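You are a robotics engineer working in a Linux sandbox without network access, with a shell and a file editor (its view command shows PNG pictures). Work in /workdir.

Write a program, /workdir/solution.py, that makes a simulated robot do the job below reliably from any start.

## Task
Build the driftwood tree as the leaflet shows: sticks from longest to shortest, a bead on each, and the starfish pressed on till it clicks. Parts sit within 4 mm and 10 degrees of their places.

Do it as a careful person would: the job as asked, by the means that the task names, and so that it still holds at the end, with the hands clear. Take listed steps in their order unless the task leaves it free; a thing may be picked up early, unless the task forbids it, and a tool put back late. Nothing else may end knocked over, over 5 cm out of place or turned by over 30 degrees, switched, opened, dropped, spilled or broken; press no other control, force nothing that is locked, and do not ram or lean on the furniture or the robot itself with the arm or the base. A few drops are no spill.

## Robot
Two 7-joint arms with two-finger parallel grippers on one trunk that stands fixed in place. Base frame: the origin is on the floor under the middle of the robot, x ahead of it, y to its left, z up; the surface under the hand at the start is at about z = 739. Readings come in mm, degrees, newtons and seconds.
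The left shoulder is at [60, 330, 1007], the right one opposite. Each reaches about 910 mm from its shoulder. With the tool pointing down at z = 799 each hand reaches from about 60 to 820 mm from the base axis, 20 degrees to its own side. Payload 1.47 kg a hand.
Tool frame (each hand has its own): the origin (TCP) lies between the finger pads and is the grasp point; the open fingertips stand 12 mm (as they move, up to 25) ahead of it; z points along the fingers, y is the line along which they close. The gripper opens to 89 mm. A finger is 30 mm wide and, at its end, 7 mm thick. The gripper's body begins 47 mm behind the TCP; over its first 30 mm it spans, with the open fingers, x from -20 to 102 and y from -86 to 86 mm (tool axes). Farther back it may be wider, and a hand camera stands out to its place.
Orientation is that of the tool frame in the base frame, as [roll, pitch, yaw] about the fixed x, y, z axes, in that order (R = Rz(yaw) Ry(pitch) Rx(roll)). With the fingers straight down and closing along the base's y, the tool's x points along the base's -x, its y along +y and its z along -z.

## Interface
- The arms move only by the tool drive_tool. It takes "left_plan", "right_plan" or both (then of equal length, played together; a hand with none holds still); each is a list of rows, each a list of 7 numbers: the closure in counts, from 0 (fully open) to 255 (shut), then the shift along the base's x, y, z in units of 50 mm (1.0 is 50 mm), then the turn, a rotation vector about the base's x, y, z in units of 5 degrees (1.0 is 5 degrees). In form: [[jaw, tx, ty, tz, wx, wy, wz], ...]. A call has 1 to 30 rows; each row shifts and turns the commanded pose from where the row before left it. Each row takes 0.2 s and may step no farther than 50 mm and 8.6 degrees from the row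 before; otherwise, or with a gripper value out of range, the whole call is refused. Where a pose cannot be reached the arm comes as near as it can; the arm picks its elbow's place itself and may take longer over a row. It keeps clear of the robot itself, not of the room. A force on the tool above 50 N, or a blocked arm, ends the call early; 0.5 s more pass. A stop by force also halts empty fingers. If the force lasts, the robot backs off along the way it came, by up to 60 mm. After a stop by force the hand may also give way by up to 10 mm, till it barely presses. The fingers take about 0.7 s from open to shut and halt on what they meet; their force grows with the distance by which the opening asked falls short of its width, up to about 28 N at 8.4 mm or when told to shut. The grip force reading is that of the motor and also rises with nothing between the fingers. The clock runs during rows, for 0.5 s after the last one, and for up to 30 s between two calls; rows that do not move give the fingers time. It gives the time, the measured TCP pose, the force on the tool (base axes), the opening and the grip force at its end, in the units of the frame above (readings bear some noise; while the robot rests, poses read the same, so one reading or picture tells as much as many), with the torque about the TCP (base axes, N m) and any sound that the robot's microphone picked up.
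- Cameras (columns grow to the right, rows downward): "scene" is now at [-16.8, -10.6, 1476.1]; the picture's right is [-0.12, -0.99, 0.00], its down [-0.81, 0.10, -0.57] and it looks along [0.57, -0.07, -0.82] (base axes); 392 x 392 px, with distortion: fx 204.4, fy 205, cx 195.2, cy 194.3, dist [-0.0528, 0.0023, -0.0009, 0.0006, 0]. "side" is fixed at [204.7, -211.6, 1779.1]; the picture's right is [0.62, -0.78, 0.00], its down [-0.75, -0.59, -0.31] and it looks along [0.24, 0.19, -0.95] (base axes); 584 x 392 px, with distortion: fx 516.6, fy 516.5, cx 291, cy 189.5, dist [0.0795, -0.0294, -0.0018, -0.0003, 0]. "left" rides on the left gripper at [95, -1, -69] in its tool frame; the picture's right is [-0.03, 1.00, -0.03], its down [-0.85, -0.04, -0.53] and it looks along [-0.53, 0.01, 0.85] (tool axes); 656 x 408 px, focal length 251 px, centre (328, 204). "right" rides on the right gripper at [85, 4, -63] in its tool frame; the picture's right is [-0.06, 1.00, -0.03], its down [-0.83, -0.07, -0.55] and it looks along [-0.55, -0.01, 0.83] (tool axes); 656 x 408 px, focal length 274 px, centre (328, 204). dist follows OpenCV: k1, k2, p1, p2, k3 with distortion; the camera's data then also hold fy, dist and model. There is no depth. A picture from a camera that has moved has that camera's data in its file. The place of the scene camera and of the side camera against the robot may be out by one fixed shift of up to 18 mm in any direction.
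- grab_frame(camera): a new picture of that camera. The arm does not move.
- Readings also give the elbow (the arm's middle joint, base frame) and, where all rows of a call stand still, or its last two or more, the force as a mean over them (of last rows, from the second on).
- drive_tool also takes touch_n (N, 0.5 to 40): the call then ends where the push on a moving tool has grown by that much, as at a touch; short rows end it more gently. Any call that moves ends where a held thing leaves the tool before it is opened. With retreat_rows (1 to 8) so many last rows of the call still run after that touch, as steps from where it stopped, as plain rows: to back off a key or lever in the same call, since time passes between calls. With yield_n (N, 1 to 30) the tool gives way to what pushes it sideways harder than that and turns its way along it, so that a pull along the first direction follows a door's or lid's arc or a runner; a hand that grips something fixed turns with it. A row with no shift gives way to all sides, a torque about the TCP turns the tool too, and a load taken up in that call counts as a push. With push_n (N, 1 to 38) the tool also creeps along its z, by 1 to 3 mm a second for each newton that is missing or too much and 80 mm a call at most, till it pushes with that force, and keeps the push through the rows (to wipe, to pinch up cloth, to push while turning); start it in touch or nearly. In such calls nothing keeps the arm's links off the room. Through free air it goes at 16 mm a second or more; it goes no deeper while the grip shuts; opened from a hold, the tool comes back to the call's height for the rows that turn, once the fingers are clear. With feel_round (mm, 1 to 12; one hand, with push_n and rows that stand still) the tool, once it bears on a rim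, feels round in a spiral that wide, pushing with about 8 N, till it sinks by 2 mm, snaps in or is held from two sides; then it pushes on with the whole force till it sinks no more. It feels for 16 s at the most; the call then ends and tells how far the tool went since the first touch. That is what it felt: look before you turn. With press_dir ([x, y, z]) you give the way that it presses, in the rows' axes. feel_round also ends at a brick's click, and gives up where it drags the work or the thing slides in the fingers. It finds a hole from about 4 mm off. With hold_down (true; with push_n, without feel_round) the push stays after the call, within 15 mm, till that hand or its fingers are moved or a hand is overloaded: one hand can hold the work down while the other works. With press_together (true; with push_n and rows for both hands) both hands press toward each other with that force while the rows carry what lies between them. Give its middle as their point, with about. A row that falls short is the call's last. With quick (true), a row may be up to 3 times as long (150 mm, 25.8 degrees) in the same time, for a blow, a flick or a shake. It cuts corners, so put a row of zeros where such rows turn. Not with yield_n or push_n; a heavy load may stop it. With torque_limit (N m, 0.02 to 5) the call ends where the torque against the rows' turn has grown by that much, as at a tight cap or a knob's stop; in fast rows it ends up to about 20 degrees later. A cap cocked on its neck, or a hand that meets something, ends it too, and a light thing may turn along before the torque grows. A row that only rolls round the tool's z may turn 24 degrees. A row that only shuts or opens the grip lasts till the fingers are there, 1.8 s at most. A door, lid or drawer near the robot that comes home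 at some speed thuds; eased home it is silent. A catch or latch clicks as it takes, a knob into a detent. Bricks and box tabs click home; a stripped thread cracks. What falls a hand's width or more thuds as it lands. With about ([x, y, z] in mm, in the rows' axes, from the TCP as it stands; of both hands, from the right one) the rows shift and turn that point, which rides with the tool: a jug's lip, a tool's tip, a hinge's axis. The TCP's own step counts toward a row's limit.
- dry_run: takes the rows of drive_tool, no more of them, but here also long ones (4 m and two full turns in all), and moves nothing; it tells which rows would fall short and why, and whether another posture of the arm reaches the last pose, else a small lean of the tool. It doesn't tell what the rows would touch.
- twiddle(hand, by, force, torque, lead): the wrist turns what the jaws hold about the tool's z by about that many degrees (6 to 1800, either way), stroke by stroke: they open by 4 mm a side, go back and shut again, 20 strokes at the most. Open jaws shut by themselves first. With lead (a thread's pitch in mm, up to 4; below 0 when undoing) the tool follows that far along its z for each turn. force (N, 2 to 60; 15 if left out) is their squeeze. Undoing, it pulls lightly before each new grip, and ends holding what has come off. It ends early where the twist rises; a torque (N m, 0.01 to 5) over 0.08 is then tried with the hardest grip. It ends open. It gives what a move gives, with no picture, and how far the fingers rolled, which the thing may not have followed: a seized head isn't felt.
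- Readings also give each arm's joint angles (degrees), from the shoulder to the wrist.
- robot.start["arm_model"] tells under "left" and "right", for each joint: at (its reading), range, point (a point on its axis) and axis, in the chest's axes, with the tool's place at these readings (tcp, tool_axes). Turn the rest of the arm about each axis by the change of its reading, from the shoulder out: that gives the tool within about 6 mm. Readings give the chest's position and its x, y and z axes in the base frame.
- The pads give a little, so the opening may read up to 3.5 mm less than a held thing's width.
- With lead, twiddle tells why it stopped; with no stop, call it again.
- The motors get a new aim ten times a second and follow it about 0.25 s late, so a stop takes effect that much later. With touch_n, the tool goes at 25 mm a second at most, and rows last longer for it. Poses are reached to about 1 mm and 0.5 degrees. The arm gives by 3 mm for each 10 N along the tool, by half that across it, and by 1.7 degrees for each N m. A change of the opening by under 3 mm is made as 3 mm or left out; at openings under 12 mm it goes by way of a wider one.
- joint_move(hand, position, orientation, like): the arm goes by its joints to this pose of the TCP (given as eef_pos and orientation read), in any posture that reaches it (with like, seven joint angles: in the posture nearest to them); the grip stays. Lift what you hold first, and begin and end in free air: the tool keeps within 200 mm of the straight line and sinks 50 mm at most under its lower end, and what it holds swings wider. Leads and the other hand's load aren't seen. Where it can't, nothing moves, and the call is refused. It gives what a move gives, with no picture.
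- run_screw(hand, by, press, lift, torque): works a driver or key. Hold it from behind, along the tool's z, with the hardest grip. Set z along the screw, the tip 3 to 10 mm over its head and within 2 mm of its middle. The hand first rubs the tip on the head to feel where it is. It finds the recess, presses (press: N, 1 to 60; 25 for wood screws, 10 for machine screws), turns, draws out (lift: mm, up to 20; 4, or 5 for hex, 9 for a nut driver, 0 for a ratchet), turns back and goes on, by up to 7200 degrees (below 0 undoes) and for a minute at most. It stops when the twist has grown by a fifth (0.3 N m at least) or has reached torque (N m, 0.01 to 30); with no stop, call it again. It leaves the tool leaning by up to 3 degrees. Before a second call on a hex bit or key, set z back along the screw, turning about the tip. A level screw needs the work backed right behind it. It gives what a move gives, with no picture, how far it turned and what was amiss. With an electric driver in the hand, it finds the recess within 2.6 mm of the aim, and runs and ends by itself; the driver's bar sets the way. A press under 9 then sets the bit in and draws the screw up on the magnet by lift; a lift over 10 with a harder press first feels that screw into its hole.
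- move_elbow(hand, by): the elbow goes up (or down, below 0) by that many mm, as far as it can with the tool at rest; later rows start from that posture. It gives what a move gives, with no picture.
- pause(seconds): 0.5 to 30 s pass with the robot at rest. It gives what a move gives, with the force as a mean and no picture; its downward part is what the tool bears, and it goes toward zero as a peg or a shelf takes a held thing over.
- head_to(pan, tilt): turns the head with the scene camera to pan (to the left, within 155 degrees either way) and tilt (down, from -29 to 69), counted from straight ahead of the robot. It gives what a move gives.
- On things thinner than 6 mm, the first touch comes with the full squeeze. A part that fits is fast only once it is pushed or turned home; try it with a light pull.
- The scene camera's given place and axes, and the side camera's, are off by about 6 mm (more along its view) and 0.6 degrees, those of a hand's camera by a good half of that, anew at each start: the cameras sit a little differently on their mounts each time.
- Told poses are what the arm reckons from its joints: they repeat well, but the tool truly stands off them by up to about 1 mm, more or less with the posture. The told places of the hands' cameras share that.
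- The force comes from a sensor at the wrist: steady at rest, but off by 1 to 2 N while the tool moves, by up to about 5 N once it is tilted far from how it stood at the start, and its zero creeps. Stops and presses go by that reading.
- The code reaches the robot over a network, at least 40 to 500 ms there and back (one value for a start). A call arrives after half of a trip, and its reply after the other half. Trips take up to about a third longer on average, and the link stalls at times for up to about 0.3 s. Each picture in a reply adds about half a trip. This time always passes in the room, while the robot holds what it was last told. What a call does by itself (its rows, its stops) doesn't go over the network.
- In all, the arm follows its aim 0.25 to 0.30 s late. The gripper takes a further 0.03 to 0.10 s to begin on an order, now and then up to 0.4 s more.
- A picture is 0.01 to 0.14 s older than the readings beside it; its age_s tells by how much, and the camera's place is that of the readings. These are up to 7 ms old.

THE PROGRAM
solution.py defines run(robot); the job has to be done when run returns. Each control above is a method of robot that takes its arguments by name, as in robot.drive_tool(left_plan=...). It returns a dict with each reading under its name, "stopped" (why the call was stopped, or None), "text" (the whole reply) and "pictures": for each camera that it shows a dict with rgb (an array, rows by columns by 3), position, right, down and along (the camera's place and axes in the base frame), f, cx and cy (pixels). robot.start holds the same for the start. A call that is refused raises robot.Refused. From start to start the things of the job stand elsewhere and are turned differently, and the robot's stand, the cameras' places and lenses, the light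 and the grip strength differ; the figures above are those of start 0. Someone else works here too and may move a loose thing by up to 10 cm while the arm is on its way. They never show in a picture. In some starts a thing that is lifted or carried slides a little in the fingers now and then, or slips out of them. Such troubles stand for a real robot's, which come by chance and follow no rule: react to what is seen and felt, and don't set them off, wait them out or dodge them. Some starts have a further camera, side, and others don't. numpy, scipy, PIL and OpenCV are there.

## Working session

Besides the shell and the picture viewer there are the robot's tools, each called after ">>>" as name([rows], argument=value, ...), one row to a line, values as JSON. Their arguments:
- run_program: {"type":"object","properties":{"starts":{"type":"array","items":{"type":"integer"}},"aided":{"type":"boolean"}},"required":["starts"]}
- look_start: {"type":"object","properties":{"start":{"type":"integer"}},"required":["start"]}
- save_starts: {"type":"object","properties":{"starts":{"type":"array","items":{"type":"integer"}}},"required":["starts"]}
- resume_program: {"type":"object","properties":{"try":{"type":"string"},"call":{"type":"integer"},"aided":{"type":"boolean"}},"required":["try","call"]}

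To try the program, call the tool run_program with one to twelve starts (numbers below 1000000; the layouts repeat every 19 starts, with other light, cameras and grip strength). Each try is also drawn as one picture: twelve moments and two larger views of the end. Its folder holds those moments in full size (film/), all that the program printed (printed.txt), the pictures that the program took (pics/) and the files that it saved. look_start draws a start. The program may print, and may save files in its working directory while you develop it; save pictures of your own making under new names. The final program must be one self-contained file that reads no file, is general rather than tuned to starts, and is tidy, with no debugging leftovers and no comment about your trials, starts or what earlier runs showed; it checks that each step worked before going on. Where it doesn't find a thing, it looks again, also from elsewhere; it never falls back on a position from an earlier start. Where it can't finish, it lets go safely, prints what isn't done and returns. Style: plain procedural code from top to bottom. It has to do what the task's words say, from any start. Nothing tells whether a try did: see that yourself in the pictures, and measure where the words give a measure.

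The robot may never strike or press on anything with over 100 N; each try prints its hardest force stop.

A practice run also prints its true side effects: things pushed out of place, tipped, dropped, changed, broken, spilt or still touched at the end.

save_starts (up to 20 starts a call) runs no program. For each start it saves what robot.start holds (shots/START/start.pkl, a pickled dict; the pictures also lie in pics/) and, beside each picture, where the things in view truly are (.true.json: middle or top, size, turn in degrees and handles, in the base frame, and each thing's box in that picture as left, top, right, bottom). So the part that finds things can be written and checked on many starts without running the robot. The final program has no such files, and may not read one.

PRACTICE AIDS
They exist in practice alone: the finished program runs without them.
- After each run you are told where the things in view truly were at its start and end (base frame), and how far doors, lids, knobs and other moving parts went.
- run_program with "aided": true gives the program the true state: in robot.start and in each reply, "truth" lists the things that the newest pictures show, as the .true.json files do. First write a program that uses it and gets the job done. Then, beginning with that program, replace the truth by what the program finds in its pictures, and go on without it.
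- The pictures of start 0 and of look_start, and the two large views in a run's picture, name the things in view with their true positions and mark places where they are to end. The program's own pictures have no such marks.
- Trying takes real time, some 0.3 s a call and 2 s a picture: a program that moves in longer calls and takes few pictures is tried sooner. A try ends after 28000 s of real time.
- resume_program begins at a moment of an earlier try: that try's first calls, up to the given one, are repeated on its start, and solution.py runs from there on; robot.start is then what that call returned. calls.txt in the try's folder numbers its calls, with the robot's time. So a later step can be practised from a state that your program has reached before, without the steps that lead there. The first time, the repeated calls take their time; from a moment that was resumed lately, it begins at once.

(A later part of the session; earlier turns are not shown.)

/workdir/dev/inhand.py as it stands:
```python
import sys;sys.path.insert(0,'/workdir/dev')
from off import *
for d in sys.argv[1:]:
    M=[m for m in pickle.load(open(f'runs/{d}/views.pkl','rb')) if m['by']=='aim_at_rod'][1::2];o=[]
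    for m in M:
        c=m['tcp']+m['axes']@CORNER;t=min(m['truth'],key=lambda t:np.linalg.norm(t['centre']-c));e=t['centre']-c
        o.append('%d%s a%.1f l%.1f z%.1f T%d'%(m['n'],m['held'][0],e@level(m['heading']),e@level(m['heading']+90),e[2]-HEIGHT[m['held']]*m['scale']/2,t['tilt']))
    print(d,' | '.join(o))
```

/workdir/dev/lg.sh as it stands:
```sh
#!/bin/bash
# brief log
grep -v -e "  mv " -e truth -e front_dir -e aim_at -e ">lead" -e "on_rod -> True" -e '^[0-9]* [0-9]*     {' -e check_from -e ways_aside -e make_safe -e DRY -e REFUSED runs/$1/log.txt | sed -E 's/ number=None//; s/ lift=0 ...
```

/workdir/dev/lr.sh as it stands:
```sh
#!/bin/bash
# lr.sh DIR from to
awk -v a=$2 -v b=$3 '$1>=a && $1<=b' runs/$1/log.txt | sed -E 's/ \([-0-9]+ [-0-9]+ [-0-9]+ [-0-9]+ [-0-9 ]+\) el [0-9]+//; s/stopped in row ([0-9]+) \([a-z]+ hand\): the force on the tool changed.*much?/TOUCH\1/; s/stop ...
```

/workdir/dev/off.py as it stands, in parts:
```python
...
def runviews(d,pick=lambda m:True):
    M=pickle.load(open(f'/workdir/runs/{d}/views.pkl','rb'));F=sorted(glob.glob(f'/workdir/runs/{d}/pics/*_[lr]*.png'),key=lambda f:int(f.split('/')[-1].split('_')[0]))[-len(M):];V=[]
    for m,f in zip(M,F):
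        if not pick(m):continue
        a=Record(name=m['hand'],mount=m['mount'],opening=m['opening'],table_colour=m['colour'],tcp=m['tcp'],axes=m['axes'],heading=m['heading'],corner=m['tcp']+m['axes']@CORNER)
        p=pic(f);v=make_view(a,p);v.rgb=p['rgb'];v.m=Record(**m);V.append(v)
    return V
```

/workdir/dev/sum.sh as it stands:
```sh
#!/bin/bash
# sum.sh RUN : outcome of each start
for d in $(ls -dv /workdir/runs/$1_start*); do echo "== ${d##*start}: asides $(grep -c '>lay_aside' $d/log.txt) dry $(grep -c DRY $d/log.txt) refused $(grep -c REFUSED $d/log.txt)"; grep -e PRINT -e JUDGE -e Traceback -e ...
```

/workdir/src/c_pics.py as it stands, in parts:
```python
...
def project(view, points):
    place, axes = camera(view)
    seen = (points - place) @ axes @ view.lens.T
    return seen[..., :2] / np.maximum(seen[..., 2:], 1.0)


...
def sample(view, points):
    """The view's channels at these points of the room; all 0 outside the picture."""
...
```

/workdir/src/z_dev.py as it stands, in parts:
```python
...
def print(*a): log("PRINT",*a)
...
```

>>> run_program(starts=[6,7,8,9,10,13,14,15], aided=true)

```text
start 6: the program ran to its end; ended at 993 s after 495 calls; force stops 0; side effects: none; picture: runs/020_start6/film.png
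truly, at the start (base frame, mm): stone tree base middle [483.0, 0.0, 860.0], turned -122.0 degrees; driftwood stick middle [388.0, 280.0, 744.0], turned 84.0 degrees; sea glass bead middle [305.0, -255.0, 741.0], turned -110.0 degrees; driftwood stick middle [584.0, 139.0, 744.0], turned 68.0 degrees; sea glass bead middle [350.0, -75.0, 741.0], turned 108.0 degrees; driftwood stick middle [519.0, 239.0, 744.0], turned 63.0 degrees; sea glass bead middle [461.0, -282.0, 741.0], turned 140.0 degrees; driftwood stick middle [594.0, -75.0, 744.0], turned -96.0 degrees; sea glass bead middle [324.0, -172.0, 741.0], turned 28.0 degrees; driftwood stick middle [448.0, 204.0, 744.0], turned -88.0 degrees; sea glass bead middle [411.0, -144.0, 741.0], turned 47.0 degrees; driftwood stick middle [332.0, 260.0, 744.0], turned -79.0 degrees; sea glass bead middle [361.0, 139.0, 741.0], turned -63.0 degrees; driftwood stick middle [511.0, -163.0, 744.0], turned 104.0 degrees; sea glass bead middle [335.0, 38.0, 741.0], turned -178.0 degrees; starfish topper middle [577.0, -250.0, 785.0], turned 19.0 degrees
truly, at the end (base frame, mm): stone tree base middle [483.0, 0.0, 860.0], turned -122.0 degrees; driftwood stick middle [482.0, 0.0, 782.0], turned 57.0 degrees; sea glass bead middle [483.0, 1.0, 796.0], turned -80.0 degrees; driftwood stick middle [483.0, 1.0, 809.0], turned -97.0 degrees; sea glass bead middle [483.0, 0.0, 823.0], turned 137.0 degrees; driftwood stick middle [483.0, 0.0, 837.0], turned -140.0 degrees; sea glass bead middle [482.0, 0.0, 851.0], turned 138.0 degrees; driftwood stick middle [483.0, 0.0, 865.0], turned -108.0 degrees; sea glass bead middle [483.0, 0.0, 962.0], turned 44.0 degrees; driftwood stick middle [483.0, -1.0, 892.0], turned 37.0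 degrees; sea glass bead middle [483.0, 0.0, 906.0], turned 24.0 degrees; driftwood stick middle [483.0, 0.0, 920.0], turned -106.0 degrees; sea glass bead middle [483.0, 0.0, 934.0], turned -79.0 degrees; driftwood stick middle [483.0, 0.0, 948.0], turned 59.0 degrees; sea glass bead middle [483.0, 0.0, 878.0], turned 169.0 degrees; starfish topper middle [483.0, 0.0, 1005.0], turned 58.0 degrees

start 7: the program ran to its end; ended at 918 s after 484 calls; force stops 0; side effects: none; picture: runs/020_start7/film.png
truly, at the start (base frame, mm): stone tree base middle [535.0, 101.0, 852.0], turned -86.0 degrees; driftwood stick middle [487.0, 344.0, 739.0], turned -95.0 degrees; sea glass bead middle [426.0, -37.0, 737.0], turned -58.0 degrees; driftwood stick middle [372.0, 331.0, 739.0], turned -7.0 degrees; sea glass bead middle [312.0, 191.0, 737.0], turned -20.0 degrees; driftwood stick middle [622.0, -96.0, 739.0], turned 106.0 degrees; sea glass bead middle [378.0, 224.0, 737.0], turned -94.0 degrees; driftwood stick middle [649.0, 369.0, 739.0], turned 164.0 degrees; sea glass bead middle [373.0, -82.0, 737.0], turned -108.0 degrees; driftwood stick middle [423.0, 70.0, 739.0], turned 118.0 degrees; sea glass bead middle [410.0, -123.0, 737.0], turned -52.0 degrees; driftwood stick middle [356.0, -15.0, 739.0], turned -12.0 degrees; sea glass bead middle [484.0, -115.0, 737.0], turned -56.0 degrees; driftwood stick middle [572.0, 255.0, 739.0], turned -128.0 degrees; sea glass bead middle [372.0, -146.0, 737.0], turned -9.0 degrees; starfish topper middle [577.0, -114.0, 779.0], turned -121.0 degrees
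truly, at the end (base frame, mm): stone tree base middle [535.0, 101.0, 852.0], turned -86.0 degrees; driftwood stick middle [535.0, 100.0, 776.0], turned 94.0 degrees; sea glass bead middle [535.0, 101.0, 871.0], turned -42.0 degrees; driftwood stick middle [535.0, 101.0, 803.0], turned -62.0 degrees; sea glass bead middle [535.0, 101.0, 898.0], turned -49.0 degrees; driftwood stick middle [535.0, 101.0, 830.0], turned 75.0 degrees; sea glass bead middle [535.0, 101.0, 844.0], turned -109.0 degrees; driftwood stick middle [535.0, 101.0, 857.0], turned 108.0 degrees; sea glass bead middle [535.0, 101.0, 952.0], turned -78.0 degrees; driftwood stick middle [535.0, 101.0, 884.0], turned 72.0 degrees; sea glass bead middle [535.0, 101.0, 817.0], turned -18.0 degrees; driftwood stick middle [534.0, 101.0, 911.0], turned -71.0 degrees; sea glass bead middle [535.0, 101.0, 925.0], turned -45.0 degrees; driftwood stick middle [535.0, 101.0, 938.0], turned -86.0 degrees; sea glass bead middle [534.0, 101.0, 790.0], turned 35.0 degrees; starfish topper middle [535.0, 101.0, 994.0], turned -86.0 degrees

start 8: the program ran to its end; ended at 1077 s after 633 calls; force stops 0; side effects: none; picture: runs/020_start8/film.png
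truly, at the start (base frame, mm): stone tree base middle [462.0, 175.0, 858.0], turned -160.0 degrees; driftwood stick middle [326.0, 272.0, 739.0], turned -87.0 degrees; sea glass bead middle [364.0, 102.0, 737.0], turned -124.0 degrees; driftwood stick middle [267.0, 273.0, 739.0], turned 89.0 degrees; sea glass bead middle [734.0, -63.0, 737.0], turned -32.0 degrees; driftwood stick middle [570.0, -22.0, 739.0], turned -100.0 degrees; sea glass bead middle [346.0, -96.0, 737.0], turned -133.0 degrees; driftwood stick middle [550.0, 428.0, 739.0], turned -78.0 degrees; sea glass bead middle [610.0, 173.0, 737.0], turned 67.0 degrees; driftwood stick middle [393.0, 346.0, 739.0], turned -93.0 degrees; sea glass bead middle [395.0, 26.0, 737.0], turned -65.0 degrees; driftwood stick middle [465.0, 13.0, 739.0], turned -130.0 degrees; sea glass bead middle [389.0, -92.0, 737.0], turned 173.0 degrees; driftwood stick middle [587.0, 238.0, 739.0], turned -97.0 degrees; sea glass bead middle [323.0, -41.0, 737.0], turned -131.0 degrees; starfish topper middle [500.0, -91.0, 781.0], turned 31.0 degrees
truly, at the end (base frame, mm): stone tree base middle [462.0, 175.0, 858.0], turned -160.0 degrees; driftwood stick middle [461.0, 175.0, 778.0], turned -159.0 degrees; sea glass bead middle [461.0, 175.0, 792.0], turned -138.0 degrees; driftwood stick middle [461.0, 176.0, 806.0], turned 44.0 degrees; sea glass bead middle [462.0, 176.0, 905.0], turned -17.0 degrees; driftwood stick middle [461.0, 176.0, 835.0], turned -178.0 degrees; sea glass bead middle [462.0, 176.0, 933.0], turned -59.0 degrees; driftwood stick middle [462.0, 175.0, 863.0], turned 34.0 degrees; sea glass bead middle [461.0, 175.0, 962.0], turned 37.0 degrees; driftwood stick middle [462.0, 176.0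, 891.0], turned -1.0 degrees; sea glass bead middle [461.0, 176.0, 821.0], turned -94.0 degrees; driftwood stick middle [461.0, 176.0, 919.0], turned -144.0 degrees; sea glass bead middle [461.0, 176.0, 849.0], turned -128.0 degrees; driftwood stick middle [462.0, 176.0, 948.0], turned 21.0 degrees; sea glass bead middle [461.0, 176.0, 877.0], turned -176.0 degrees; starfish topper middle [411.0, 58.0, 738.0], turned 97.0 degrees

start 9: the program ran to its end; ended at 1004 s after 502 calls; force stops 0; side effects: none; picture: runs/020_start9/film.png
truly, at the start (base frame, mm): stone tree base middle [467.0, 77.0, 876.0], turned -110.0 degrees; driftwood stick middle [454.0, 302.0, 746.0], turned -88.0 degrees; sea glass bead middle [385.0, -112.0, 743.0], turned 38.0 degrees; driftwood stick middle [617.0, -28.0, 746.0], turned -76.0 degrees; sea glass bead middle [350.0, -180.0, 743.0], turned -7.0 degrees; driftwood stick middle [602.0, 311.0, 746.0], turned -94.0 degrees; sea glass bead middle [474.0, -208.0, 743.0], turned 55.0 degrees; driftwood stick middle [351.0, 150.0, 746.0], turned 92.0 degrees; sea glass bead middle [375.0, -43.0, 743.0], turned 106.0 degrees; driftwood stick middle [574.0, -65.0, 746.0], turned -83.0 degrees; sea glass bead middle [330.0, -127.0, 743.0], turned -118.0 degrees; driftwood stick middle [308.0, 362.0, 746.0], turned 153.0 degrees; sea glass bead middle [462.0, -27.0, 743.0], turned -114.0 degrees; driftwood stick middle [544.0, 221.0, 746.0], turned -106.0 degrees; sea glass bead middle [353.0, 30.0, 743.0], turned 120.0 degrees; starfish topper middle [483.0, -133.0, 792.0], turned -80.0 degrees
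truly, at the end (base frame, mm): stone tree base middle [467.0, 77.0, 876.0], turned -110.0 degrees; driftwood stick middle [467.0, 77.0, 789.0], turned -110.0 degrees; sea glass bead middle [466.0, 78.0, 804.0], turned 26.0 degrees; driftwood stick middle [467.0, 77.0, 820.0], turned 93.0 degrees; sea glass bead middle [466.0, 77.0, 835.0], turned -10.0 degrees; driftwood stick middle [466.0, 77.0, 850.0], turned 51.0 degrees; sea glass bead middle [467.0, 77.0, 959.0], turned 48.0 degrees; driftwood stick middle [467.0, 78.0, 881.0], turned 84.0 degrees; sea glass bead middle [466.0, 77.0, 897.0], turned 60.0 degrees; driftwood stick middle [466.0, 78.0, 912.0], turned -132.0 degrees; sea glass bead middle [467.0, 78.0, 928.0], turned -87.0 degrees; driftwood stick middle [467.0, 77.0, 943.0], turned 86.0 degrees; sea glass bead middle [467.0, 77.0, 866.0], turned -173.0 degrees; driftwood stick middle [467.0, 78.0, 974.0], turned -111.0 degrees; sea glass bead middle [467.0, 77.0, 990.0], turned 104.0 degrees; starfish topper middle [467.0, 77.0, 1038.0], turned -112.0 degrees

start 10: the program ran to its end; ended at 857 s after 517 calls; force stops 0; side effects: none; picture: runs/020_start10/film.png
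truly, at the start (base frame, mm): stone tree base middle [517.0, -43.0, 873.0], turned -106.0 degrees; driftwood stick middle [339.0, 198.0, 745.0], turned -88.0 degrees; sea glass bead middle [455.0, -170.0, 742.0], turned -180.0 degrees; driftwood stick middle [622.0, -185.0, 745.0], turned -91.0 degrees; sea glass bead middle [394.0, -172.0, 742.0], turned -21.0 degrees; driftwood stick middle [477.0, 195.0, 745.0], turned 84.0 degrees; sea glass bead middle [355.0, -214.0, 742.0], turned -127.0 degrees; driftwood stick middle [583.0, 252.0, 745.0], turned 86.0 degrees; sea glass bead middle [465.0, -228.0, 742.0], turned -37.0 degrees; driftwood stick middle [308.0, -54.0, 745.0], turned 130.0 degrees; sea glass bead middle [611.0, 7.0, 742.0], turned 77.0 degrees; driftwood stick middle [411.0, -34.0, 745.0], turned -87.0 degrees; sea glass bead middle [333.0, -256.0, 742.0], turned 170.0 degrees; driftwood stick middle [391.0, 153.0, 745.0], turned 80.0 degrees; sea glass bead middle [424.0, -137.0, 742.0], turned 37.0 degrees; starfish topper middle [511.0, -245.0, 790.0], turned 171.0 degrees
truly, at the end (base frame, mm): stone tree base middle [517.0, -43.0, 873.0], turned -106.0 degrees; driftwood stick middle [517.0, -44.0, 787.0], turned -107.0 degrees; sea glass bead middle [517.0, -43.0, 986.0], turned 177.0 degrees; driftwood stick middle [517.0, -43.0, 817.0], turned -83.0 degrees; sea glass bead middle [517.0, -43.0, 924.0], turned -3.0 degrees; driftwood stick middle [517.0, -43.0, 848.0], turned -126.0 degrees; sea glass bead middle [517.0, -44.0, 955.0], turned -112.0 degrees; driftwood stick middle [517.0, -44.0, 878.0], turned -93.0 degrees; sea glass bead middle [517.0, -43.0, 802.0], turned -48.0 degrees; driftwood stick middle [517.0, -43.0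, 909.0], turned 51.0 degrees; sea glass bead middle [517.0, -43.0, 833.0], turned -162.0 degrees; driftwood stick middle [517.0, -44.0, 940.0], turned -91.0 degrees; sea glass bead middle [518.0, -43.0, 863.0], turned -140.0 degrees; driftwood stick middle [517.0, -43.0, 970.0], turned 73.0 degrees; sea glass bead middle [517.0, -43.0, 894.0], turned 97.0 degrees; starfish topper middle [517.0, -43.0, 1033.0], turned -109.0 degrees

start 13: the program ran to its end; ended at 838 s after 431 calls; force stops 0; side effects: none; picture: runs/020_start13/film.png
truly, at the start (base frame, mm): stone tree base middle [532.0, -32.0, 862.0], turned -80.0 degrees; driftwood stick middle [331.0, 162.0, 739.0], turned -103.0 degrees; sea glass bead middle [655.0, -127.0, 737.0], turned 19.0 degrees; driftwood stick middle [660.0, 142.0, 739.0], turned 86.0 degrees; sea glass bead middle [351.0, 6.0, 737.0], turned 152.0 degrees; driftwood stick middle [511.0, 191.0, 739.0], turned -89.0 degrees; sea glass bead middle [392.0, -80.0, 737.0], turned 148.0 degrees; driftwood stick middle [401.0, 114.0, 739.0], turned 79.0 degrees; sea glass bead middle [413.0, -135.0, 737.0], turned -52.0 degrees; driftwood stick middle [628.0, -243.0, 739.0], turned 71.0 degrees; sea glass bead middle [303.0, -163.0, 737.0], turned -42.0 degrees; driftwood stick middle [590.0, 165.0, 739.0], turned 76.0 degrees; sea glass bead middle [430.0, -254.0, 737.0], turned -162.0 degrees; driftwood stick middle [521.0, -183.0, 739.0], turned 178.0 degrees; sea glass bead middle [458.0, -301.0, 737.0], turned 129.0 degrees; starfish topper middle [514.0, -312.0, 783.0], turned -155.0 degrees
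truly, at the end (base frame, mm): stone tree base middle [532.0, -32.0, 862.0], turned -80.0 degrees; driftwood stick middle [532.0, -32.0, 780.0], turned -79.0 degrees; sea glass bead middle [532.0, -32.0, 971.0], turned -12.0 degrees; driftwood stick middle [532.0, -32.0, 809.0], turned 124.0 degrees; sea glass bead middle [532.0, -32.0, 912.0], turned 107.0 degrees; driftwood stick middle [532.0, -32.0, 838.0], turned 82.0 degrees; sea glass bead middle [532.0, -32.0, 941.0], turned 162.0 degrees; driftwood stick middle [533.0, -31.0, 868.0], turned 115.0 degrees; sea glass bead middle [532.0, -32.0, 794.0], turned -25.0 degrees; driftwood stick middle [532.0, -31.0, 897.0], turned 80.0 degrees; sea glass bead middle [532.0, -32.0, 824.0], turned 5.0 degrees; driftwood stick middle [532.0, -32.0, 926.0], turned 116.0 degrees; sea glass bead middle [532.0, -31.0, 853.0], turned -132.0 degrees; driftwood stick middle [532.0, -32.0, 956.0], turned 100.0 degrees; sea glass bead middle [532.0, -32.0, 882.0], turned 157.0 degrees; starfish topper middle [532.0, -32.0, 1016.0], turned -80.0 degrees

start 14: the program ran to its end; ended at 774 s after 474 calls; force stops 0; side effects: none; picture: runs/020_start14/film.png
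truly, at the start (base frame, mm): stone tree base middle [404.0, 60.0, 866.0], turned 111.0 degrees; driftwood stick middle [342.0, 236.0, 752.0], turned -100.0 degrees; sea glass bead middle [414.0, -182.0, 750.0], turned -90.0 degrees; driftwood stick middle [507.0, 266.0, 752.0], turned -72.0 degrees; sea glass bead middle [515.0, -213.0, 750.0], turned -179.0 degrees; driftwood stick middle [720.0, 328.0, 752.0], turned 10.0 degrees; sea glass bead middle [443.0, -225.0, 750.0], turned 137.0 degrees; driftwood stick middle [625.0, -160.0, 752.0], turned -92.0 degrees; sea glass bead middle [424.0, -36.0, 750.0], turned 127.0 degrees; driftwood stick middle [590.0, 118.0, 752.0], turned -45.0 degrees; sea glass bead middle [316.0, -44.0, 750.0], turned -20.0 degrees; driftwood stick middle [402.0, 199.0, 752.0], turned 108.0 degrees; sea glass bead middle [574.0, -10.0, 750.0], turned -127.0 degrees; driftwood stick middle [581.0, 301.0, 752.0], turned 18.0 degrees; sea glass bead middle [343.0, -170.0, 750.0], turned 15.0 degrees; starfish topper middle [450.0, -99.0, 793.0], turned 159.0 degrees
truly, at the end (base frame, mm): stone tree base middle [404.0, 60.0, 866.0], turned 111.0 degrees; driftwood stick middle [404.0, 60.0, 790.0], turned -70.0 degrees; sea glass bead middle [404.0, 60.0, 885.0], turned -121.0 degrees; driftwood stick middle [404.0, 61.0, 817.0], turned -46.0 degrees; driftwood stick middle [404.0, 61.0, 844.0], turned -89.0 degrees; sea glass bead middle [404.0, 60.0, 858.0], turned 91.0 degrees; driftwood stick middle [404.0, 60.0, 871.0], turned -57.0 degrees; sea glass bead middle [404.0, 60.0, 967.0], turned 35.0 degrees; driftwood stick middle [404.0, 60.0, 898.0], turned -91.0 degrees; sea glass bead middle [404.0, 60.0, 912.0],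 turned -20.0 degrees; driftwood stick middle [404.0, 60.0, 926.0], turned 126.0 degrees; sea glass bead middle [404.0, 60.0, 939.0], turned -157.0 degrees; driftwood stick middle [404.0, 60.0, 953.0], turned -70.0 degrees; sea glass bead middle [404.0, 61.0, 804.0], turned 0.0 degrees; starfish topper middle [404.0, 60.0, 1009.0], turned 111.0 degrees; tin middle [344.0, 454.0, 757.0], turned -22.0 degrees

start 15: the program ran to its end; ended at 981 s after 526 calls; force stops 0; side effects: none; picture: runs/020_start15/film.png
truly, at the start (base frame, mm): stone tree base middle [424.0, -20.0, 877.0], turned 17.0 degrees; driftwood stick middle [348.0, 213.0, 756.0], turned 81.0 degrees; sea glass bead middle [420.0, -164.0, 754.0], turned 160.0 degrees; driftwood stick middle [473.0, 231.0, 756.0], turned 101.0 degrees; sea glass bead middle [286.0, -34.0, 754.0], turned 157.0 degrees; driftwood stick middle [470.0, -228.0, 756.0], turned 3.0 degrees; sea glass bead middle [550.0, -9.0, 754.0], turned -21.0 degrees; driftwood stick middle [556.0, 226.0, 756.0], turned -66.0 degrees; sea glass bead middle [364.0, -253.0, 754.0], turned 143.0 degrees; driftwood stick middle [254.0, 114.0, 756.0], turned -103.0 degrees; sea glass bead middle [371.0, -312.0, 754.0], turned -98.0 degrees; driftwood stick middle [556.0, -118.0, 756.0], turned -26.0 degrees; sea glass bead middle [381.0, -156.0, 754.0], turned 53.0 degrees; driftwood stick middle [287.0, -175.0, 756.0], turned 119.0 degrees; sea glass bead middle [338.0, -98.0, 754.0], turned -6.0 degrees; starfish topper middle [644.0, -283.0, 799.0], turned -98.0 degrees
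truly, at the end (base frame, mm): stone tree base middle [424.0, -20.0, 877.0], turned 17.0 degrees; driftwood stick middle [423.0, -20.0, 796.0], turned 15.0 degrees; sea glass bead middle [423.0, -20.0, 810.0], turned 101.0 degrees; driftwood stick middle [424.0, -20.0, 825.0], turned -141.0 degrees; sea glass bead middle [424.0, -21.0, 926.0], turned 129.0 degrees; driftwood stick middle [424.0, -21.0, 854.0], turned -4.0 degrees; sea glass bead middle [423.0, -20.0, 868.0], turned 26.0 degrees; driftwood stick middle [423.0, -21.0, 883.0], turned 29.0 degrees; sea glass bead middle [423.0, -21.0, 897.0], turned 127.0 degrees; driftwood stick middle [424.0, -20.0, 911.0], turned 174.0 degrees; sea glass bead middle [424.0, -20.0, 839.0], turned -103.0 degrees; driftwood stick middle [424.0, -20.0, 940.0], turned -149.0 degrees; sea glass bead middle [424.0, -21.0, 955.0], turned 7.0 degrees; driftwood stick middle [298.0, -351.0, 756.0], turned 148.0 degrees; sea glass bead middle [338.0, -98.0, 754.0], turned -6.0 degrees; starfish topper middle [644.0, -283.0, 799.0], turned -98.0 degrees
```

```bash
cd /workdir; dev/sum.sh 020
```

```text
== 6: asides 4 dry 0 refused 0
494 992 The tree is built.
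494 992 JUDGE 0:-1/z+0 1:+1/z-1 2:+1/z-1 3:+0/z-1 4:+0/z-1 5:+0/z-1 6:+0/z-1 7:+0/z+1 loose ()
494 992 END real 1134.36 cpu 31.37
== 7: asides 4 dry 0 refused 0
483 918 The tree is built.
483 918 JUDGE 0:+0/z+0 1:+0/z+0 2:+0/z+0 3:+0/z+0 4:-1/z+0 5:-1/z+0 6:-1/z+0 7:+0/z+1 loose ()
483 918 END real 1119.42 cpu 31.68
== 8: asides 4 dry 0 refused 0
85 156 Setback: the fingers are empty.
338 603 Setback: the fingers are empty.
470 823 Setback: the fingers are empty.
476 830   is_on_tree -> False 
484 841 Setback: the star is no longer where it was.
508 878 Setback: the star is no longer where it was.
532 913 Setback: the star is no longer where it was.
556 954 Setback: the star is no longer where it was.
580 991 Setback: the star is no longer where it was.
605 1033 Setback: the star is no longer where it was.
629 1070 Setback: the star is no longer where it was.
632 1077 Not done: 0 sticks, 0 beads and the starfish are not on the tree.
632 1077 JUDGE 0:+1/z+0 1:+0/z-1 2:+1/z+0 3:+0/z+0 4:+0/z-1 5:+0/z-1 6:+0/z+0 loose ((starf (411.0 58.0 738.0)))
632 1077 END real 1102.14 cpu 59.48
470 823     mv r [452.4, 98.5, 1023.4] 24'heard': 'thud
== 9: asides 4 dry 0 refused 0
501 1004 The tree is built.
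501 1004 JUDGE 0:+0/z+0 1:-1/z-1 2:+0/z-2 3:+0/z-2 4:-1/z-2 5:+0/z-2 6:-2/z-2 7:-2/z+0 loose ()
501 1004 END real 1249.21 cpu 35.0
== 10: asides 4 dry 0 refused 1
179 321 Setback: the fingers are empty.
185 328   is_on_tree -> False 
515 857 The tree is built.
515 857 JUDGE 0:-1/z-1 1:-1/z-1 2:-1/z-1 3:-1/z-2 4:-2/z-2 5:-1/z-1 6:-2/z-2 7:-3/z+1 loose ()
515 857 END real 964.82 cpu 33.46
== 13: asides 1 dry 0 refused 0
430 837 The tree is built.
430 837 JUDGE 0:+1/z+1 1:+0/z+1 2:+1/z+0 3:+1/z+1 4:+1/z+1 5:+0/z+1 6:-1/z+1 7:+0/z+1 loose ()
430 837 END real 1088.51 cpu 24.51
== 14: asides 3 dry 0 refused 0
473 774 The tree is built.
473 774 JUDGE 0:-1/z+0 1:-1/z+0 2:-1/z+0 3:-2/z+0 4:-1/z+0 5:-1/z+1 6:-2/z+1 7:+0/z+0 loose ()
473 774 END real 1022.04 cpu 34.74
== 15: asides 4 dry 0 refused 0
413 794 Setback: the fingers are empty.
419 802   is_on_tree -> False 
421 804 Setback: the next part is not in sight.
439 831 Setback: the next part is not in sight.
456 860 Setback: the next part is not in sight.
473 888 Setback: the next part is not in sight.
490 917 Setback: the next part is not in sight.
507 945 Setback: the next part is not in sight.
524 974 Setback: the next part is not in sight.
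525 980 Not done: 1 sticks, 1 beads and the starfish are not on the tree.
525 980 JUDGE 0:-2/z+0 1:-2/z+0 2:-2/z+0 3:-2/z+0 4:-2/z-2 5:-2/z-2 loose ((drift (298.0 -351.0 756.0)) (sea g (338.0 -98.0 754.0)) (starf (644.0 -283.0 799.0)))
525 980 END real 907.97 cpu 50.49
413 794     mv l [286.7, -174.7, 1017.8] -55'heard': 'thud
```

```bash
cd /workdir && dev/lr.sh 020_start8 466 470 260| grep -v truth; dev/lr.sh 020_start10 176 179 260| grep -v truth; dev/lg.sh 020_start10 | grep -A2 -B1 "179 321"; dev/lr.sh 020_start15 410 413 260 | grep -v truth; dev/lr.sh 020_start8 84 85; dev/lr.sh 020_start8 337 338; python - <<'E'
import sys;sys.path.insert(0,'/workdir/dev')
from off import *
V=runviews('020_start15',lambda m:418<m['n']<440);ims=[]
for v in V:
    if sample(v,np.array([[298,-351,756.]]))[0,2]!=0:
        im=v.rgb[:,:,::-1].copy();cv2.circle(im,project(v,np.array([298,-351,756.])).astype(int),30,(0,0,255));ims.append(im)
print(len(ims))
V=runviews('020_start8',lambda m:475<m['n']<485);ims=ims[:3]+[v.rgb[:,:,::-1] for v in V]
while len(ims)<6:ims.append(ims[0]*0)
cv2.imwrite('view/a.png',np.vstack([np.hstack(ims[:3]),np.hstack(ims[3:6])]))
print([t for t in V[-1].m.truth if 'star' in t['name']])
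E
```

```text
466 815 mv r [501.0 -90.7 761.1] 31 F (-0.2 1.5 0.7) w 32.1 
467 816 mv r [500.9 -90.7 761.0] 31 F (-0.3 1.5 0.8) w 15.3 
468 818 mv r [501.0 -90.8 785.6] 31 F (-0.2 1.4 0.6) w 15.3 
469 821 mv r [501.5 -90.1 1025.3] 31 F (-0.2 1.6 0.6) w 15.3 
470 823 mv r [452.4 98.5 1023.4] 24 F (0.1 1.2 0.8) w 0.0 stopped in row 5 (right hand): the held thing left the tool; the comma {'heard': 'thud'}
470 823 PRINT Setback: the fingers are empty.
470 823 >make_safe 
176 317 mv r [439.3 79.1 735.6] 16 F (0.1 1.9 -0.9) w 43.5 
177 318 mv r [439.3 79.0 735.6] 16 F (0.3 2.0 -0.9) w 26.1 
178 319 mv r [438.8 78.9 761.2] 16 F (0.1 2.2 -1.2) w 26.1 
179 321 mv r [439.1 79.0 925.5] 16 F (0.0 2.0 -0.6) w 0.0 stopped in row 6 (right hand): the held thing left the tool; the comma 
179 321 PRINT Setback: the fingers are empty.
179 321 >make_safe 
170 307 >add_to_tree {right {[439 79] yaw=16 w0.53 stick wood number=2} {c0.39 [439 79 737 16 56] o42} {c0.22 [516 -43 841 53 56] o42} c0.9}
179 321 PRINT Setback: the fingers are empty.
185 328 is_on_tree -> False 
190 337 >lay_aside {left {[436 214] yaw=-29 w0.56 stick wood number=2} {c0.5 [431 217 737 -29 15] sh6.0 o42} {c0.76 [455 135 737 45 15] sh6.0 o42} c8.74}
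410 789 mv l [287.5 -174.7 747.1] -55 F (-0.7 -0.8 -0.2) w 41.8 
411 791 mv l [287.4 -174.7 747.0] -55 F (-0.7 -0.7 -0.4) w 25.2 
412 792 mv l [287.3 -174.5 772.5] -55 F (-0.3 -0.9 -0.4) w 25.2 
413 794 mv l [286.7 -174.7 1017.8] -55 F (-0.7 -0.8 0.0) w 0.0 stopped in row 6 (left hand): the held thing left the tool; the comman {'heard': 'thud'}
413 794 PRINT Setback: the fingers are empty.
413 794 >make_safe 
84 154 mv r [266.6 273.4 731.7] 88 F (-0.8 0.5 0.4) w 23.9 
85 156 mv r [266.8 272.7 756.5] 88 F (-0.9 0.5 0.1) w 0.0 stopped in row 3 (right hand): the held thing left the tool; the comma 
85 156 PRINT Setback: the fingers are empty.
85 156 >make_safe 
337 602 mv r [465.2 13.7 731.3] 46 F (-0.5 1.8 1.2) w 23.9 
338 603 mv r [465.2 13.2 756.7] 46 F (-0.5 1.8 0.9) w 0.0 stopped in row 3 (right hand): the held thing left the tool; the comma 
338 603 PRINT Setback: the fingers are empty.
338 603 >make_safe 
7
[{'name': 'starfish topper', 'centre': [411.0, 58.0, 738.0], 'size': [63.0, 16.0, 73.0], 'yaw': 97.0, 'tilt': 91, 'foot_top_z': [730.0, 747.0]}]
```

View /workdir/view/a.png

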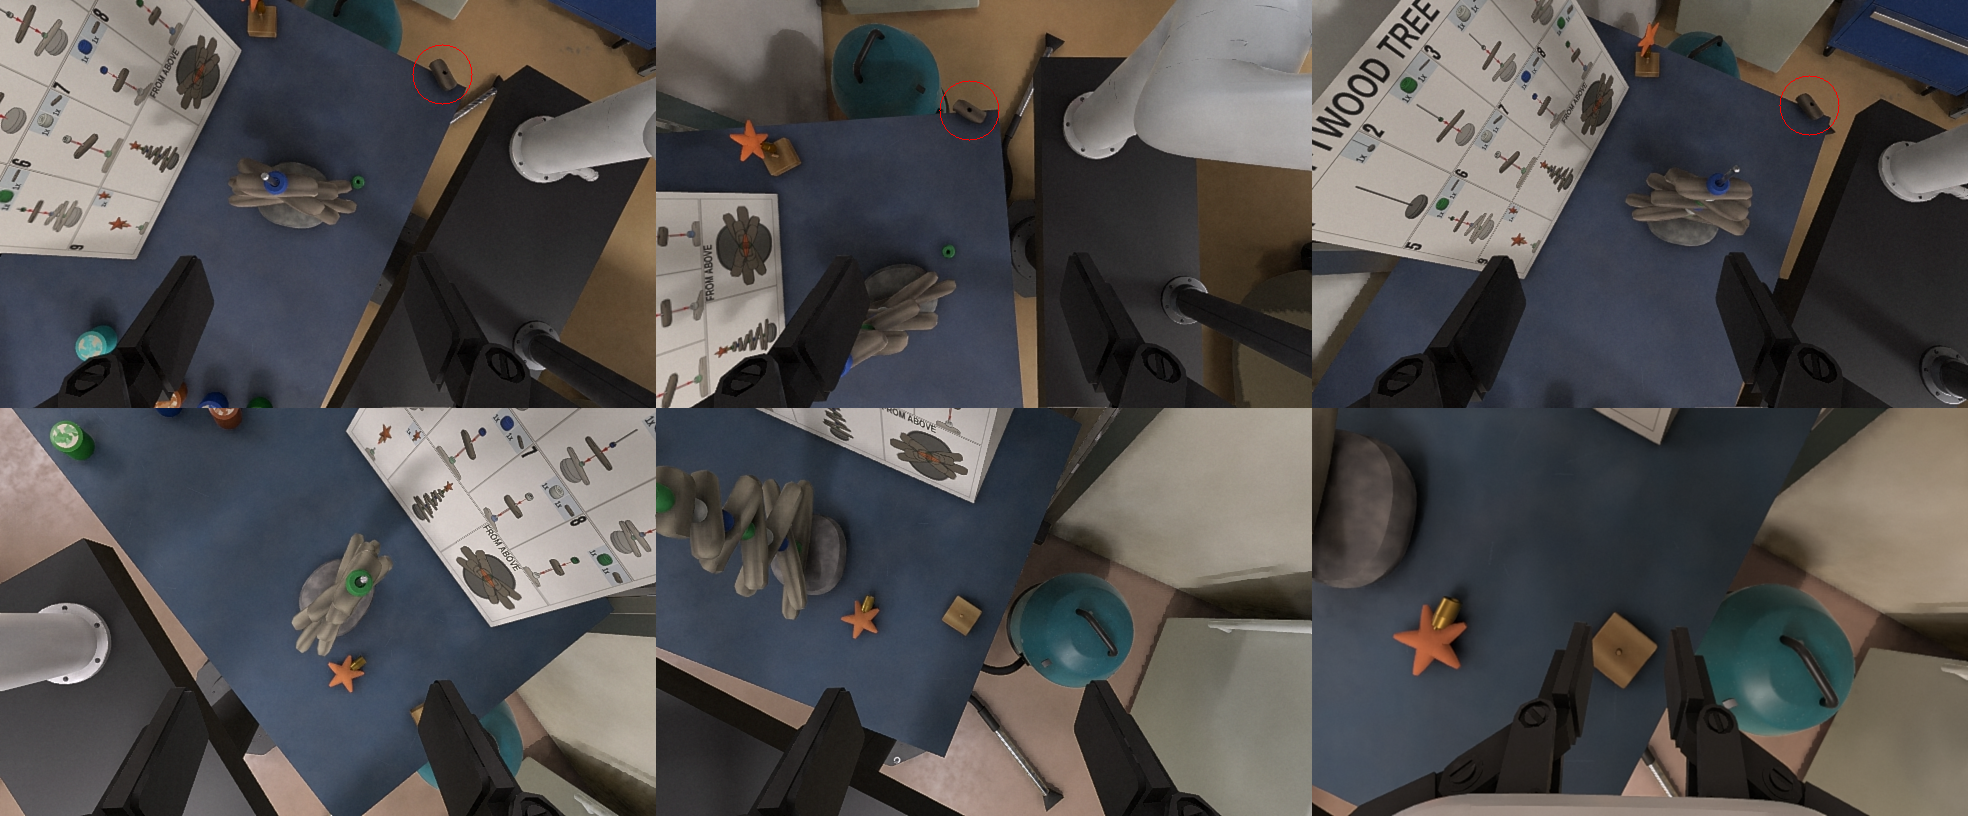

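```bash
cd /workdir && python dev/inhand.py 020_start8 020_start10 020_start15 019_start4 020_start6| sed -E 's/ T0//g; s/ \| /|/g'; dev/lr.sh 019_start4 222 223; dev/lr.sh 017_start11 326 327; grep -B2 "fingers are" runs/018_start3/log.txt | cut -c1-120; dev/lg.sh 020_start8 | grep -A1 -B1 "fingers are" | cut -c1-90; grep -h "on_rod" runs/0{19,20}*/log.txt | wc -l;  for d in runs/0{19,20}*; do awk '/aim_at_rod/{a=$1} /start_on_rod/{if($1-a>4)printf "%s:%d ",$1,$1-a}' $d/log.txt; done
```

```text
020_start8 40s a1.2 l0.1 z-0.1|67b a0.1 l-0.5 z-1.2|106s a-1.0 l0.5 z-0.4 T1|130b a-1.0 l-1.1 z0.4|174s a-0.3 l0.3 z-0.1|198b a-0.3 l-0.7 z-1.3|245s a-1.0 l0.6 z-0.5|269b a-1.2 l-0.4 z-0.4|295s a-1.3 l0.3 z-0.3|320b a-0.1 l-1.0 z-0.6|359s a-0.0 l-0.3 z-0.3|383b a0.1 l0.4 z-0.4|427s a0.2 l0.3 z0.4|451b a-0.5 l-0.5 z-1.7
020_start10 63s a1.4 l0.3 z-1.0 T1|89b a0.4 l1.4 z-0.3|113s a-0.1 l-0.8 z-0.8 T1|138b a-0.2 l-1.3 z-0.2|225s a0.5 l-0.8 z0.3|249b a-1.0 l0.9 z-0.9|295s a-0.2 l-0.3 z-0.7|319b a-0.5 l-1.1 z0.2|344s a-0.7 l-1.1 z-1.2|369b a-2.0 l1.0 z0.2 T1|400s a-1.5 l0.3 z-1.0|423b a-1.1 l1.2 z-1.6|447s a-1.9 l0.5 z0.3 T1|472b a0.1 l-0.5 z-0.2|495s a-1.6 l-0.3 z-17.4
020_start15 81s a-1.4 l0.1 z-0.3 T1|106b a0.1 l-0.2 z1.0 T1|154s a0.5 l0.3 z-0.4|179b a0.1 l-0.1 z-0.6 T1|203s a-0.3 l-0.3 z0.2|227b a0.2 l-0.2 z-0.6|250s a0.9 l-0.4 z-0.3|274b a0.1 l0.4 z0.2|298s a-0.5 l-0.2 z-0.4|322b a-1.8 l0.5 z-1.5|366s a-0.7 l-0.6 z0.3|391b a-0.8 l0.7 z-1.1
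019_start4 42s a-1.1 l-0.6 z-0.2|65b a0.1 l-0.8 z-0.6 T1|88s a0.2 l0.2 z-1.5|112b a-0.8 l-0.2 z-1.0|135s a-1.1 l-0.2 z-0.6|160b a0.9 l0.4 z-0.6|204s a-1.3 l-0.6 z-0.2|244b a-0.8 l-1.3 z-0.0 T1|289s a-1.1 l-0.9 z-1.9|312b a-0.7 l0.6 z-0.8|335s a-1.1 l-0.7 z-0.4|359b a-0.3 l-0.8 z-0.6|405s a-1.7 l-0.0 z-0.5|430b a0.8 l-1.1 z-0.5|455s a0.1 l-0.2 z-15.8
020_start6 81s a-0.5 l-0.3 z-0.1|109b a-0.4 l-0.5 z-0.8 T1|134s a-0.7 l-0.6 z0.1|158b a0.2 l-0.1 z-0.7|186s a-1.8 l-0.2 z-1.1 T1|209b a-0.8 l-1.3 z-0.7|254s a-0.9 l-0.9 z-0.7|277b a-0.4 l-0.1 z-0.4|302s a-1.6 l0.3 z-0.1 T1|326b a-1.9 l-0.5 z0.6|350s a-1.3 l-1.0 z-0.2|374b a-0.9 l-0.5 z-1.2|417s a-1.9 l-1.1 z-0.7|441b a-1.4 l-0.8 z-0.5|467s a-1.2 l-0.3 z-16.2 T1
222 393 mv r [387.9 177.5 747.7] 45 F (-0.5 0.3 -0.3) w 36.3 
223 394 mv r [387.9 177.5 747.7] 45 F (-0.6 0.1 -0.4) w 0.0 
223 394 PRINT Setback: the fingers are empty.
223 394 >make_safe 
326 581 mv l [520.2 233.5 744.5] -86 F (0.0 -0.4 0.3) w 42.5 
327 583 mv l [520.2 233.6 744.5] -86 F (-0.2 -0.3 0.4) w 0.0 
327 583 PRINT Setback: the fingers are empty.
327 583 >make_safe 
33 54     mv r [501.2, -85.1, 743.0] 90 F (0.0 0.0 0.1) w 40.3 (-2 25 28 126 4 25 -70) el 1251  
34 55     mv r [501.2, -85.1, 743.0] 90 F (0.0 -0.2 0.0) w 0.0 (-2 25 28 126 4 25 -70) el 1251  
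34 55 PRINT Setback: the fingers are empty.
77 142 >add_to_tree {right {[268 272] yaw=87 w0.54 stick wood number=1} {c0.08 [268 272 73
85 156 PRINT Setback: the fingers are empty.
93 168 >add_to_tree {right {[254 276] yaw=82 w0.54 stick wood number=1} {c0.15 [254 276 73
--
330 589 >add_to_tree {right {[464 12] yaw=46 w0.54 stick wood number=5} {c0.03 [464 12 734
338 603 PRINT Setback: the fingers are empty.
346 614 >add_to_tree {right {[469 24] yaw=31 w0.53 stick wood number=5} {c0.17 [469 24 734
--
462 808 >add_to_tree {right {star orange [499 -89] yaw=31 match=0.8 number=0} {c0.05 [499 
470 823 PRINT Setback: the fingers are empty.
476 830 is_on_tree -> False 
146
384:10 380:11 337:10 356:10 411:10 400:11 478:10 
```

```bash
cd /workdir && sed -n '410,414p' runs/020_start15/calls.txt | cut -c1-150; sed -n '177,179p' runs/020_start10/calls.txt | cut -c1-100; cat > solution.py <<'E'
import numpy as np
def run(robot):
    s=robot.start;h=min(('left','right'),key=lambda h:s[h+'_eef_pos'][2]);w=s[h+'_gripper_width']
    jaw=int(255*(1-(w-3)/88.8))
    def go(rows):
        r=robot.drive_tool(**{h+'_plan':rows});p=np.array(r[h+'_eef_pos'])
        t=min((t for t in r['truth'] if 'stick' in t['name']),key=lambda t:np.linalg.norm((t['centre']-p)[:2]))
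        print(r['time_s'],p[2],r[h+'_gripper_width'],r[h+'_grip_force'],(r['stopped'] or '')[:60],r.get('heard'),t['centre'],t['yaw'],t['tilt'])
    go([[jaw,0,0,25/150,0,0,0]]*3)
    go([[jaw,0,0,.85,0,0,0]]*6)
    go([[jaw,0,0,0,0,0,0]]*6)
E
```

```text
410 789.2 s drive_tool
411 790.9 s drive_tool
412 792.3 s drive_tool
413 794.2 s drive_tool
414 795.6 s drive_tool
177 318.0 s drive_tool
178 319.2 s drive_tool
179 320.9 s drive_tool
```

>>> resume_program(try="020_start15", call=411, aided=true)

```text
start 15: the program ran to its end; ended at 796 s after 3 calls; force stops 0; side effects: none; picture: runs/021_start15/film.png
truly, at the start (base frame, mm): stone tree base middle [424.0, -20.0, 877.0], turned 17.0 degrees; driftwood stick middle [348.0, 213.0, 756.0], turned 81.0 degrees; sea glass bead middle [420.0, -164.0, 754.0], turned 160.0 degrees; driftwood stick middle [473.0, 231.0, 756.0], turned 101.0 degrees; sea glass bead middle [286.0, -34.0, 754.0], turned 157.0 degrees; driftwood stick middle [470.0, -228.0, 756.0], turned 3.0 degrees; sea glass bead middle [550.0, -9.0, 754.0], turned -21.0 degrees; driftwood stick middle [556.0, 226.0, 756.0], turned -66.0 degrees; sea glass bead middle [364.0, -253.0, 754.0], turned 143.0 degrees; driftwood stick middle [254.0, 114.0, 756.0], turned -103.0 degrees; sea glass bead middle [371.0, -312.0, 754.0], turned -98.0 degrees; driftwood stick middle [556.0, -118.0, 756.0], turned -26.0 degrees; sea glass bead middle [381.0, -156.0, 754.0], turned 53.0 degrees; driftwood stick middle [287.0, -175.0, 756.0], turned 119.0 degrees; sea glass bead middle [338.0, -98.0, 754.0], turned -6.0 degrees; starfish topper middle [644.0, -283.0, 799.0], turned -98.0 degrees
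truly, at the end (base frame, mm): stone tree base middle [424.0, -20.0, 877.0], turned 17.0 degrees; driftwood stick middle [423.0, -20.0, 796.0], turned 15.0 degrees; sea glass bead middle [423.0, -20.0, 810.0], turned 101.0 degrees; driftwood stick middle [424.0, -20.0, 825.0], turned -141.0 degrees; sea glass bead middle [424.0, -21.0, 926.0], turned 129.0 degrees; driftwood stick middle [424.0, -21.0, 854.0], turned -4.0 degrees; sea glass bead middle [423.0, -20.0, 868.0], turned 26.0 degrees; driftwood stick middle [423.0, -21.0, 883.0], turned 29.0 degrees; sea glass bead middle [423.0, -21.0, 897.0], turned 127.0 degrees; driftwood stick middle [424.0, -20.0, 911.0], turned 174.0 degrees; sea glass bead middle [424.0, -20.0, 839.0], turned -103.0 degrees; driftwood stick middle [424.0, -20.0, 940.0], turned -149.0 degrees; sea glass bead middle [424.0, -21.0, 955.0], turned 7.0 degrees; driftwood stick middle [359.0, -155.0, 760.0], turned 11.0 degrees; sea glass bead middle [338.0, -98.0, 754.0], turned -6.0 degrees; starfish topper middle [644.0, -283.0, 799.0], turned -98.0 degrees
792.3 801.9 25.2 17.7  None [287.0, -175.0, 782.0] 125.0 0
794.3 1054.1 22.3 0.1 stopped in row 6 (left hand): the held thing left the tool;  thud [359.0, -156.0, 760.0] 10.0 90
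796.3 1054.2 22.3 0.0  None [359.0, -155.0, 760.0] 11.0 94
```

```bash
cd /workdir && cat > dev/slip.py <<'E'
import numpy as np
def run(robot):
    s=robot.start;h=min(('left','right'),key=lambda h:s[h+'_eef_pos'][2]);w=s[h+'_gripper_width']
    jaw=255 if FULL else int(255*(1-(w-3)/88.8))
    def go(rows):
        r=robot.drive_tool(**{h+'_plan':rows});p=np.array(r[h+'_eef_pos'])
        t=[t for t in r['truth'] if 'stick' in t['name'] and 170<t['size'][0]<190][0]
        print(r['time_s'],p[2],r[h+'_gripper_width'],(r['stopped'] or '')[:16],r.get('heard'),t['centre'],t['yaw'],t['tilt'])
    go([[jaw,0,0,STEP/50,0,0,0]]*4)
    go([[jaw,0,0,0,0,0,0]]*6)
E
(echo "FULL,STEP=1,30"; cat dev/slip.py) > solution.py
```

```text
(no output)
```

>>> resume_program(try="020_start8", call=84, aided=true)

```text
start 8: the program ran to its end; ended at 158 s after 2 calls; force stops 0; side effects: none; picture: runs/022_start8/film.png
truly, at the start (base frame, mm): stone tree base middle [462.0, 175.0, 858.0], turned -160.0 degrees; driftwood stick middle [326.0, 272.0, 739.0], turned -87.0 degrees; sea glass bead middle [364.0, 102.0, 737.0], turned -124.0 degrees; driftwood stick middle [267.0, 273.0, 739.0], turned 89.0 degrees; sea glass bead middle [734.0, -63.0, 737.0], turned -32.0 degrees; driftwood stick middle [570.0, -22.0, 739.0], turned -100.0 degrees; sea glass bead middle [346.0, -96.0, 737.0], turned -133.0 degrees; driftwood stick middle [550.0, 428.0, 739.0], turned -78.0 degrees; sea glass bead middle [610.0, 173.0, 737.0], turned 67.0 degrees; driftwood stick middle [393.0, 346.0, 739.0], turned -93.0 degrees; sea glass bead middle [395.0, 26.0, 737.0], turned -65.0 degrees; driftwood stick middle [465.0, 13.0, 739.0], turned -130.0 degrees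; sea glass bead middle [389.0, -92.0, 737.0], turned 173.0 degrees; driftwood stick middle [587.0, 238.0, 739.0], turned -97.0 degrees; sea glass bead middle [323.0, -41.0, 737.0], turned -131.0 degrees; starfish topper middle [500.0, -91.0, 781.0], turned 31.0 degrees
truly, at the end (base frame, mm): stone tree base middle [462.0, 175.0, 858.0], turned -160.0 degrees; driftwood stick middle [461.0, 176.0, 778.0], turned -159.0 degrees; sea glass bead middle [462.0, 175.0, 793.0], turned -138.0 degrees; driftwood stick middle [269.0, 274.0, 739.0], turned 81.0 degrees; sea glass bead middle [734.0, -63.0, 737.0], turned -32.0 degrees; driftwood stick middle [570.0, -22.0, 739.0], turned -100.0 degrees; sea glass bead middle [346.0, -96.0, 737.0], turned -133.0 degrees; driftwood stick middle [550.0, 428.0, 739.0], turned -78.0 degrees; sea glass bead middle [610.0, 173.0, 737.0], turned 67.0 degrees; driftwood stick middle [393.0, 346.0, 739.0], turned -93.0 degrees; sea glass bead middle [395.0, 26.0, 737.0], turned -65.0 degrees; driftwood stick middle [465.0, 13.0, 739.0], turned -130.0 degrees; sea glass bead middle [389.0, -92.0, 737.0], turned 173.0 degrees; driftwood stick middle [587.0, 238.0, 739.0], turned -97.0 degrees; sea glass bead middle [323.0, -41.0, 737.0], turned -131.0 degrees; starfish topper middle [500.0, -91.0, 781.0], turned 31.0 degrees
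155.8 875.9 0.0 stopped in row 4 None [271.0, 273.0, 742.0] 83.0 5
157.7 876.1 0.0  None [269.0, 274.0, 739.0] 81.0 0
```

```bash
cd /workdir && (echo "FULL,STEP=0,30"; cat dev/slip.py) > solution.py
```

```text
(no output)
```

>>> resume_program(try="020_start8", call=84, aided=true)

```text
start 8: the program ran to its end; ended at 158 s after 2 calls; force stops 0; side effects: tree stick2 is still touched; picture: runs/023_start8/film.png
truly, at the start (base frame, mm): stone tree base middle [462.0, 175.0, 858.0], turned -160.0 degrees; driftwood stick middle [326.0, 272.0, 739.0], turned -87.0 degrees; sea glass bead middle [364.0, 102.0, 737.0], turned -124.0 degrees; driftwood stick middle [267.0, 273.0, 739.0], turned 89.0 degrees; sea glass bead middle [734.0, -63.0, 737.0], turned -32.0 degrees; driftwood stick middle [570.0, -22.0, 739.0], turned -100.0 degrees; sea glass bead middle [346.0, -96.0, 737.0], turned -133.0 degrees; driftwood stick middle [550.0, 428.0, 739.0], turned -78.0 degrees; sea glass bead middle [610.0, 173.0, 737.0], turned 67.0 degrees; driftwood stick middle [393.0, 346.0, 739.0], turned -93.0 degrees; sea glass bead middle [395.0, 26.0, 737.0], turned -65.0 degrees; driftwood stick middle [465.0, 13.0, 739.0], turned -130.0 degrees; sea glass bead middle [389.0, -92.0, 737.0], turned 173.0 degrees; driftwood stick middle [587.0, 238.0, 739.0], turned -97.0 degrees; sea glass bead middle [323.0, -41.0, 737.0], turned -131.0 degrees; starfish topper middle [500.0, -91.0, 781.0], turned 31.0 degrees
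truly, at the end (base frame, mm): stone tree base middle [462.0, 175.0, 858.0], turned -160.0 degrees; driftwood stick middle [461.0, 176.0, 778.0], turned -159.0 degrees; sea glass bead middle [462.0, 175.0, 793.0], turned -138.0 degrees; driftwood stick middle [266.0, 273.0, 858.0], turned 88.0 degrees; sea glass bead middle [734.0, -63.0, 737.0], turned -32.0 degrees; driftwood stick middle [570.0, -22.0, 739.0], turned -100.0 degrees; sea glass bead middle [346.0, -96.0, 737.0], turned -133.0 degrees; driftwood stick middle [550.0, 428.0, 739.0], turned -78.0 degrees; sea glass bead middle [610.0, 173.0, 737.0], turned 67.0 degrees; driftwood stick middle [393.0, 346.0, 739.0], turned -93.0 degrees; sea glass bead middle [395.0, 26.0, 737.0], turned -65.0 degrees; driftwood stick middle [465.0, 13.0, 739.0], turned -130.0 degrees; sea glass bead middle [389.0, -92.0, 737.0], turned 173.0 degrees; driftwood stick middle [587.0, 238.0, 739.0], turned -97.0 degrees; sea glass bead middle [323.0, -41.0, 737.0], turned -131.0 degrees; starfish topper middle [500.0, -91.0, 781.0], turned 31.0 degrees
156.0 878.0 23.9  None [267.0, 273.0, 858.0] 88.0 3
157.9 877.8 23.9  None [266.0, 273.0, 858.0] 88.0 3
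```

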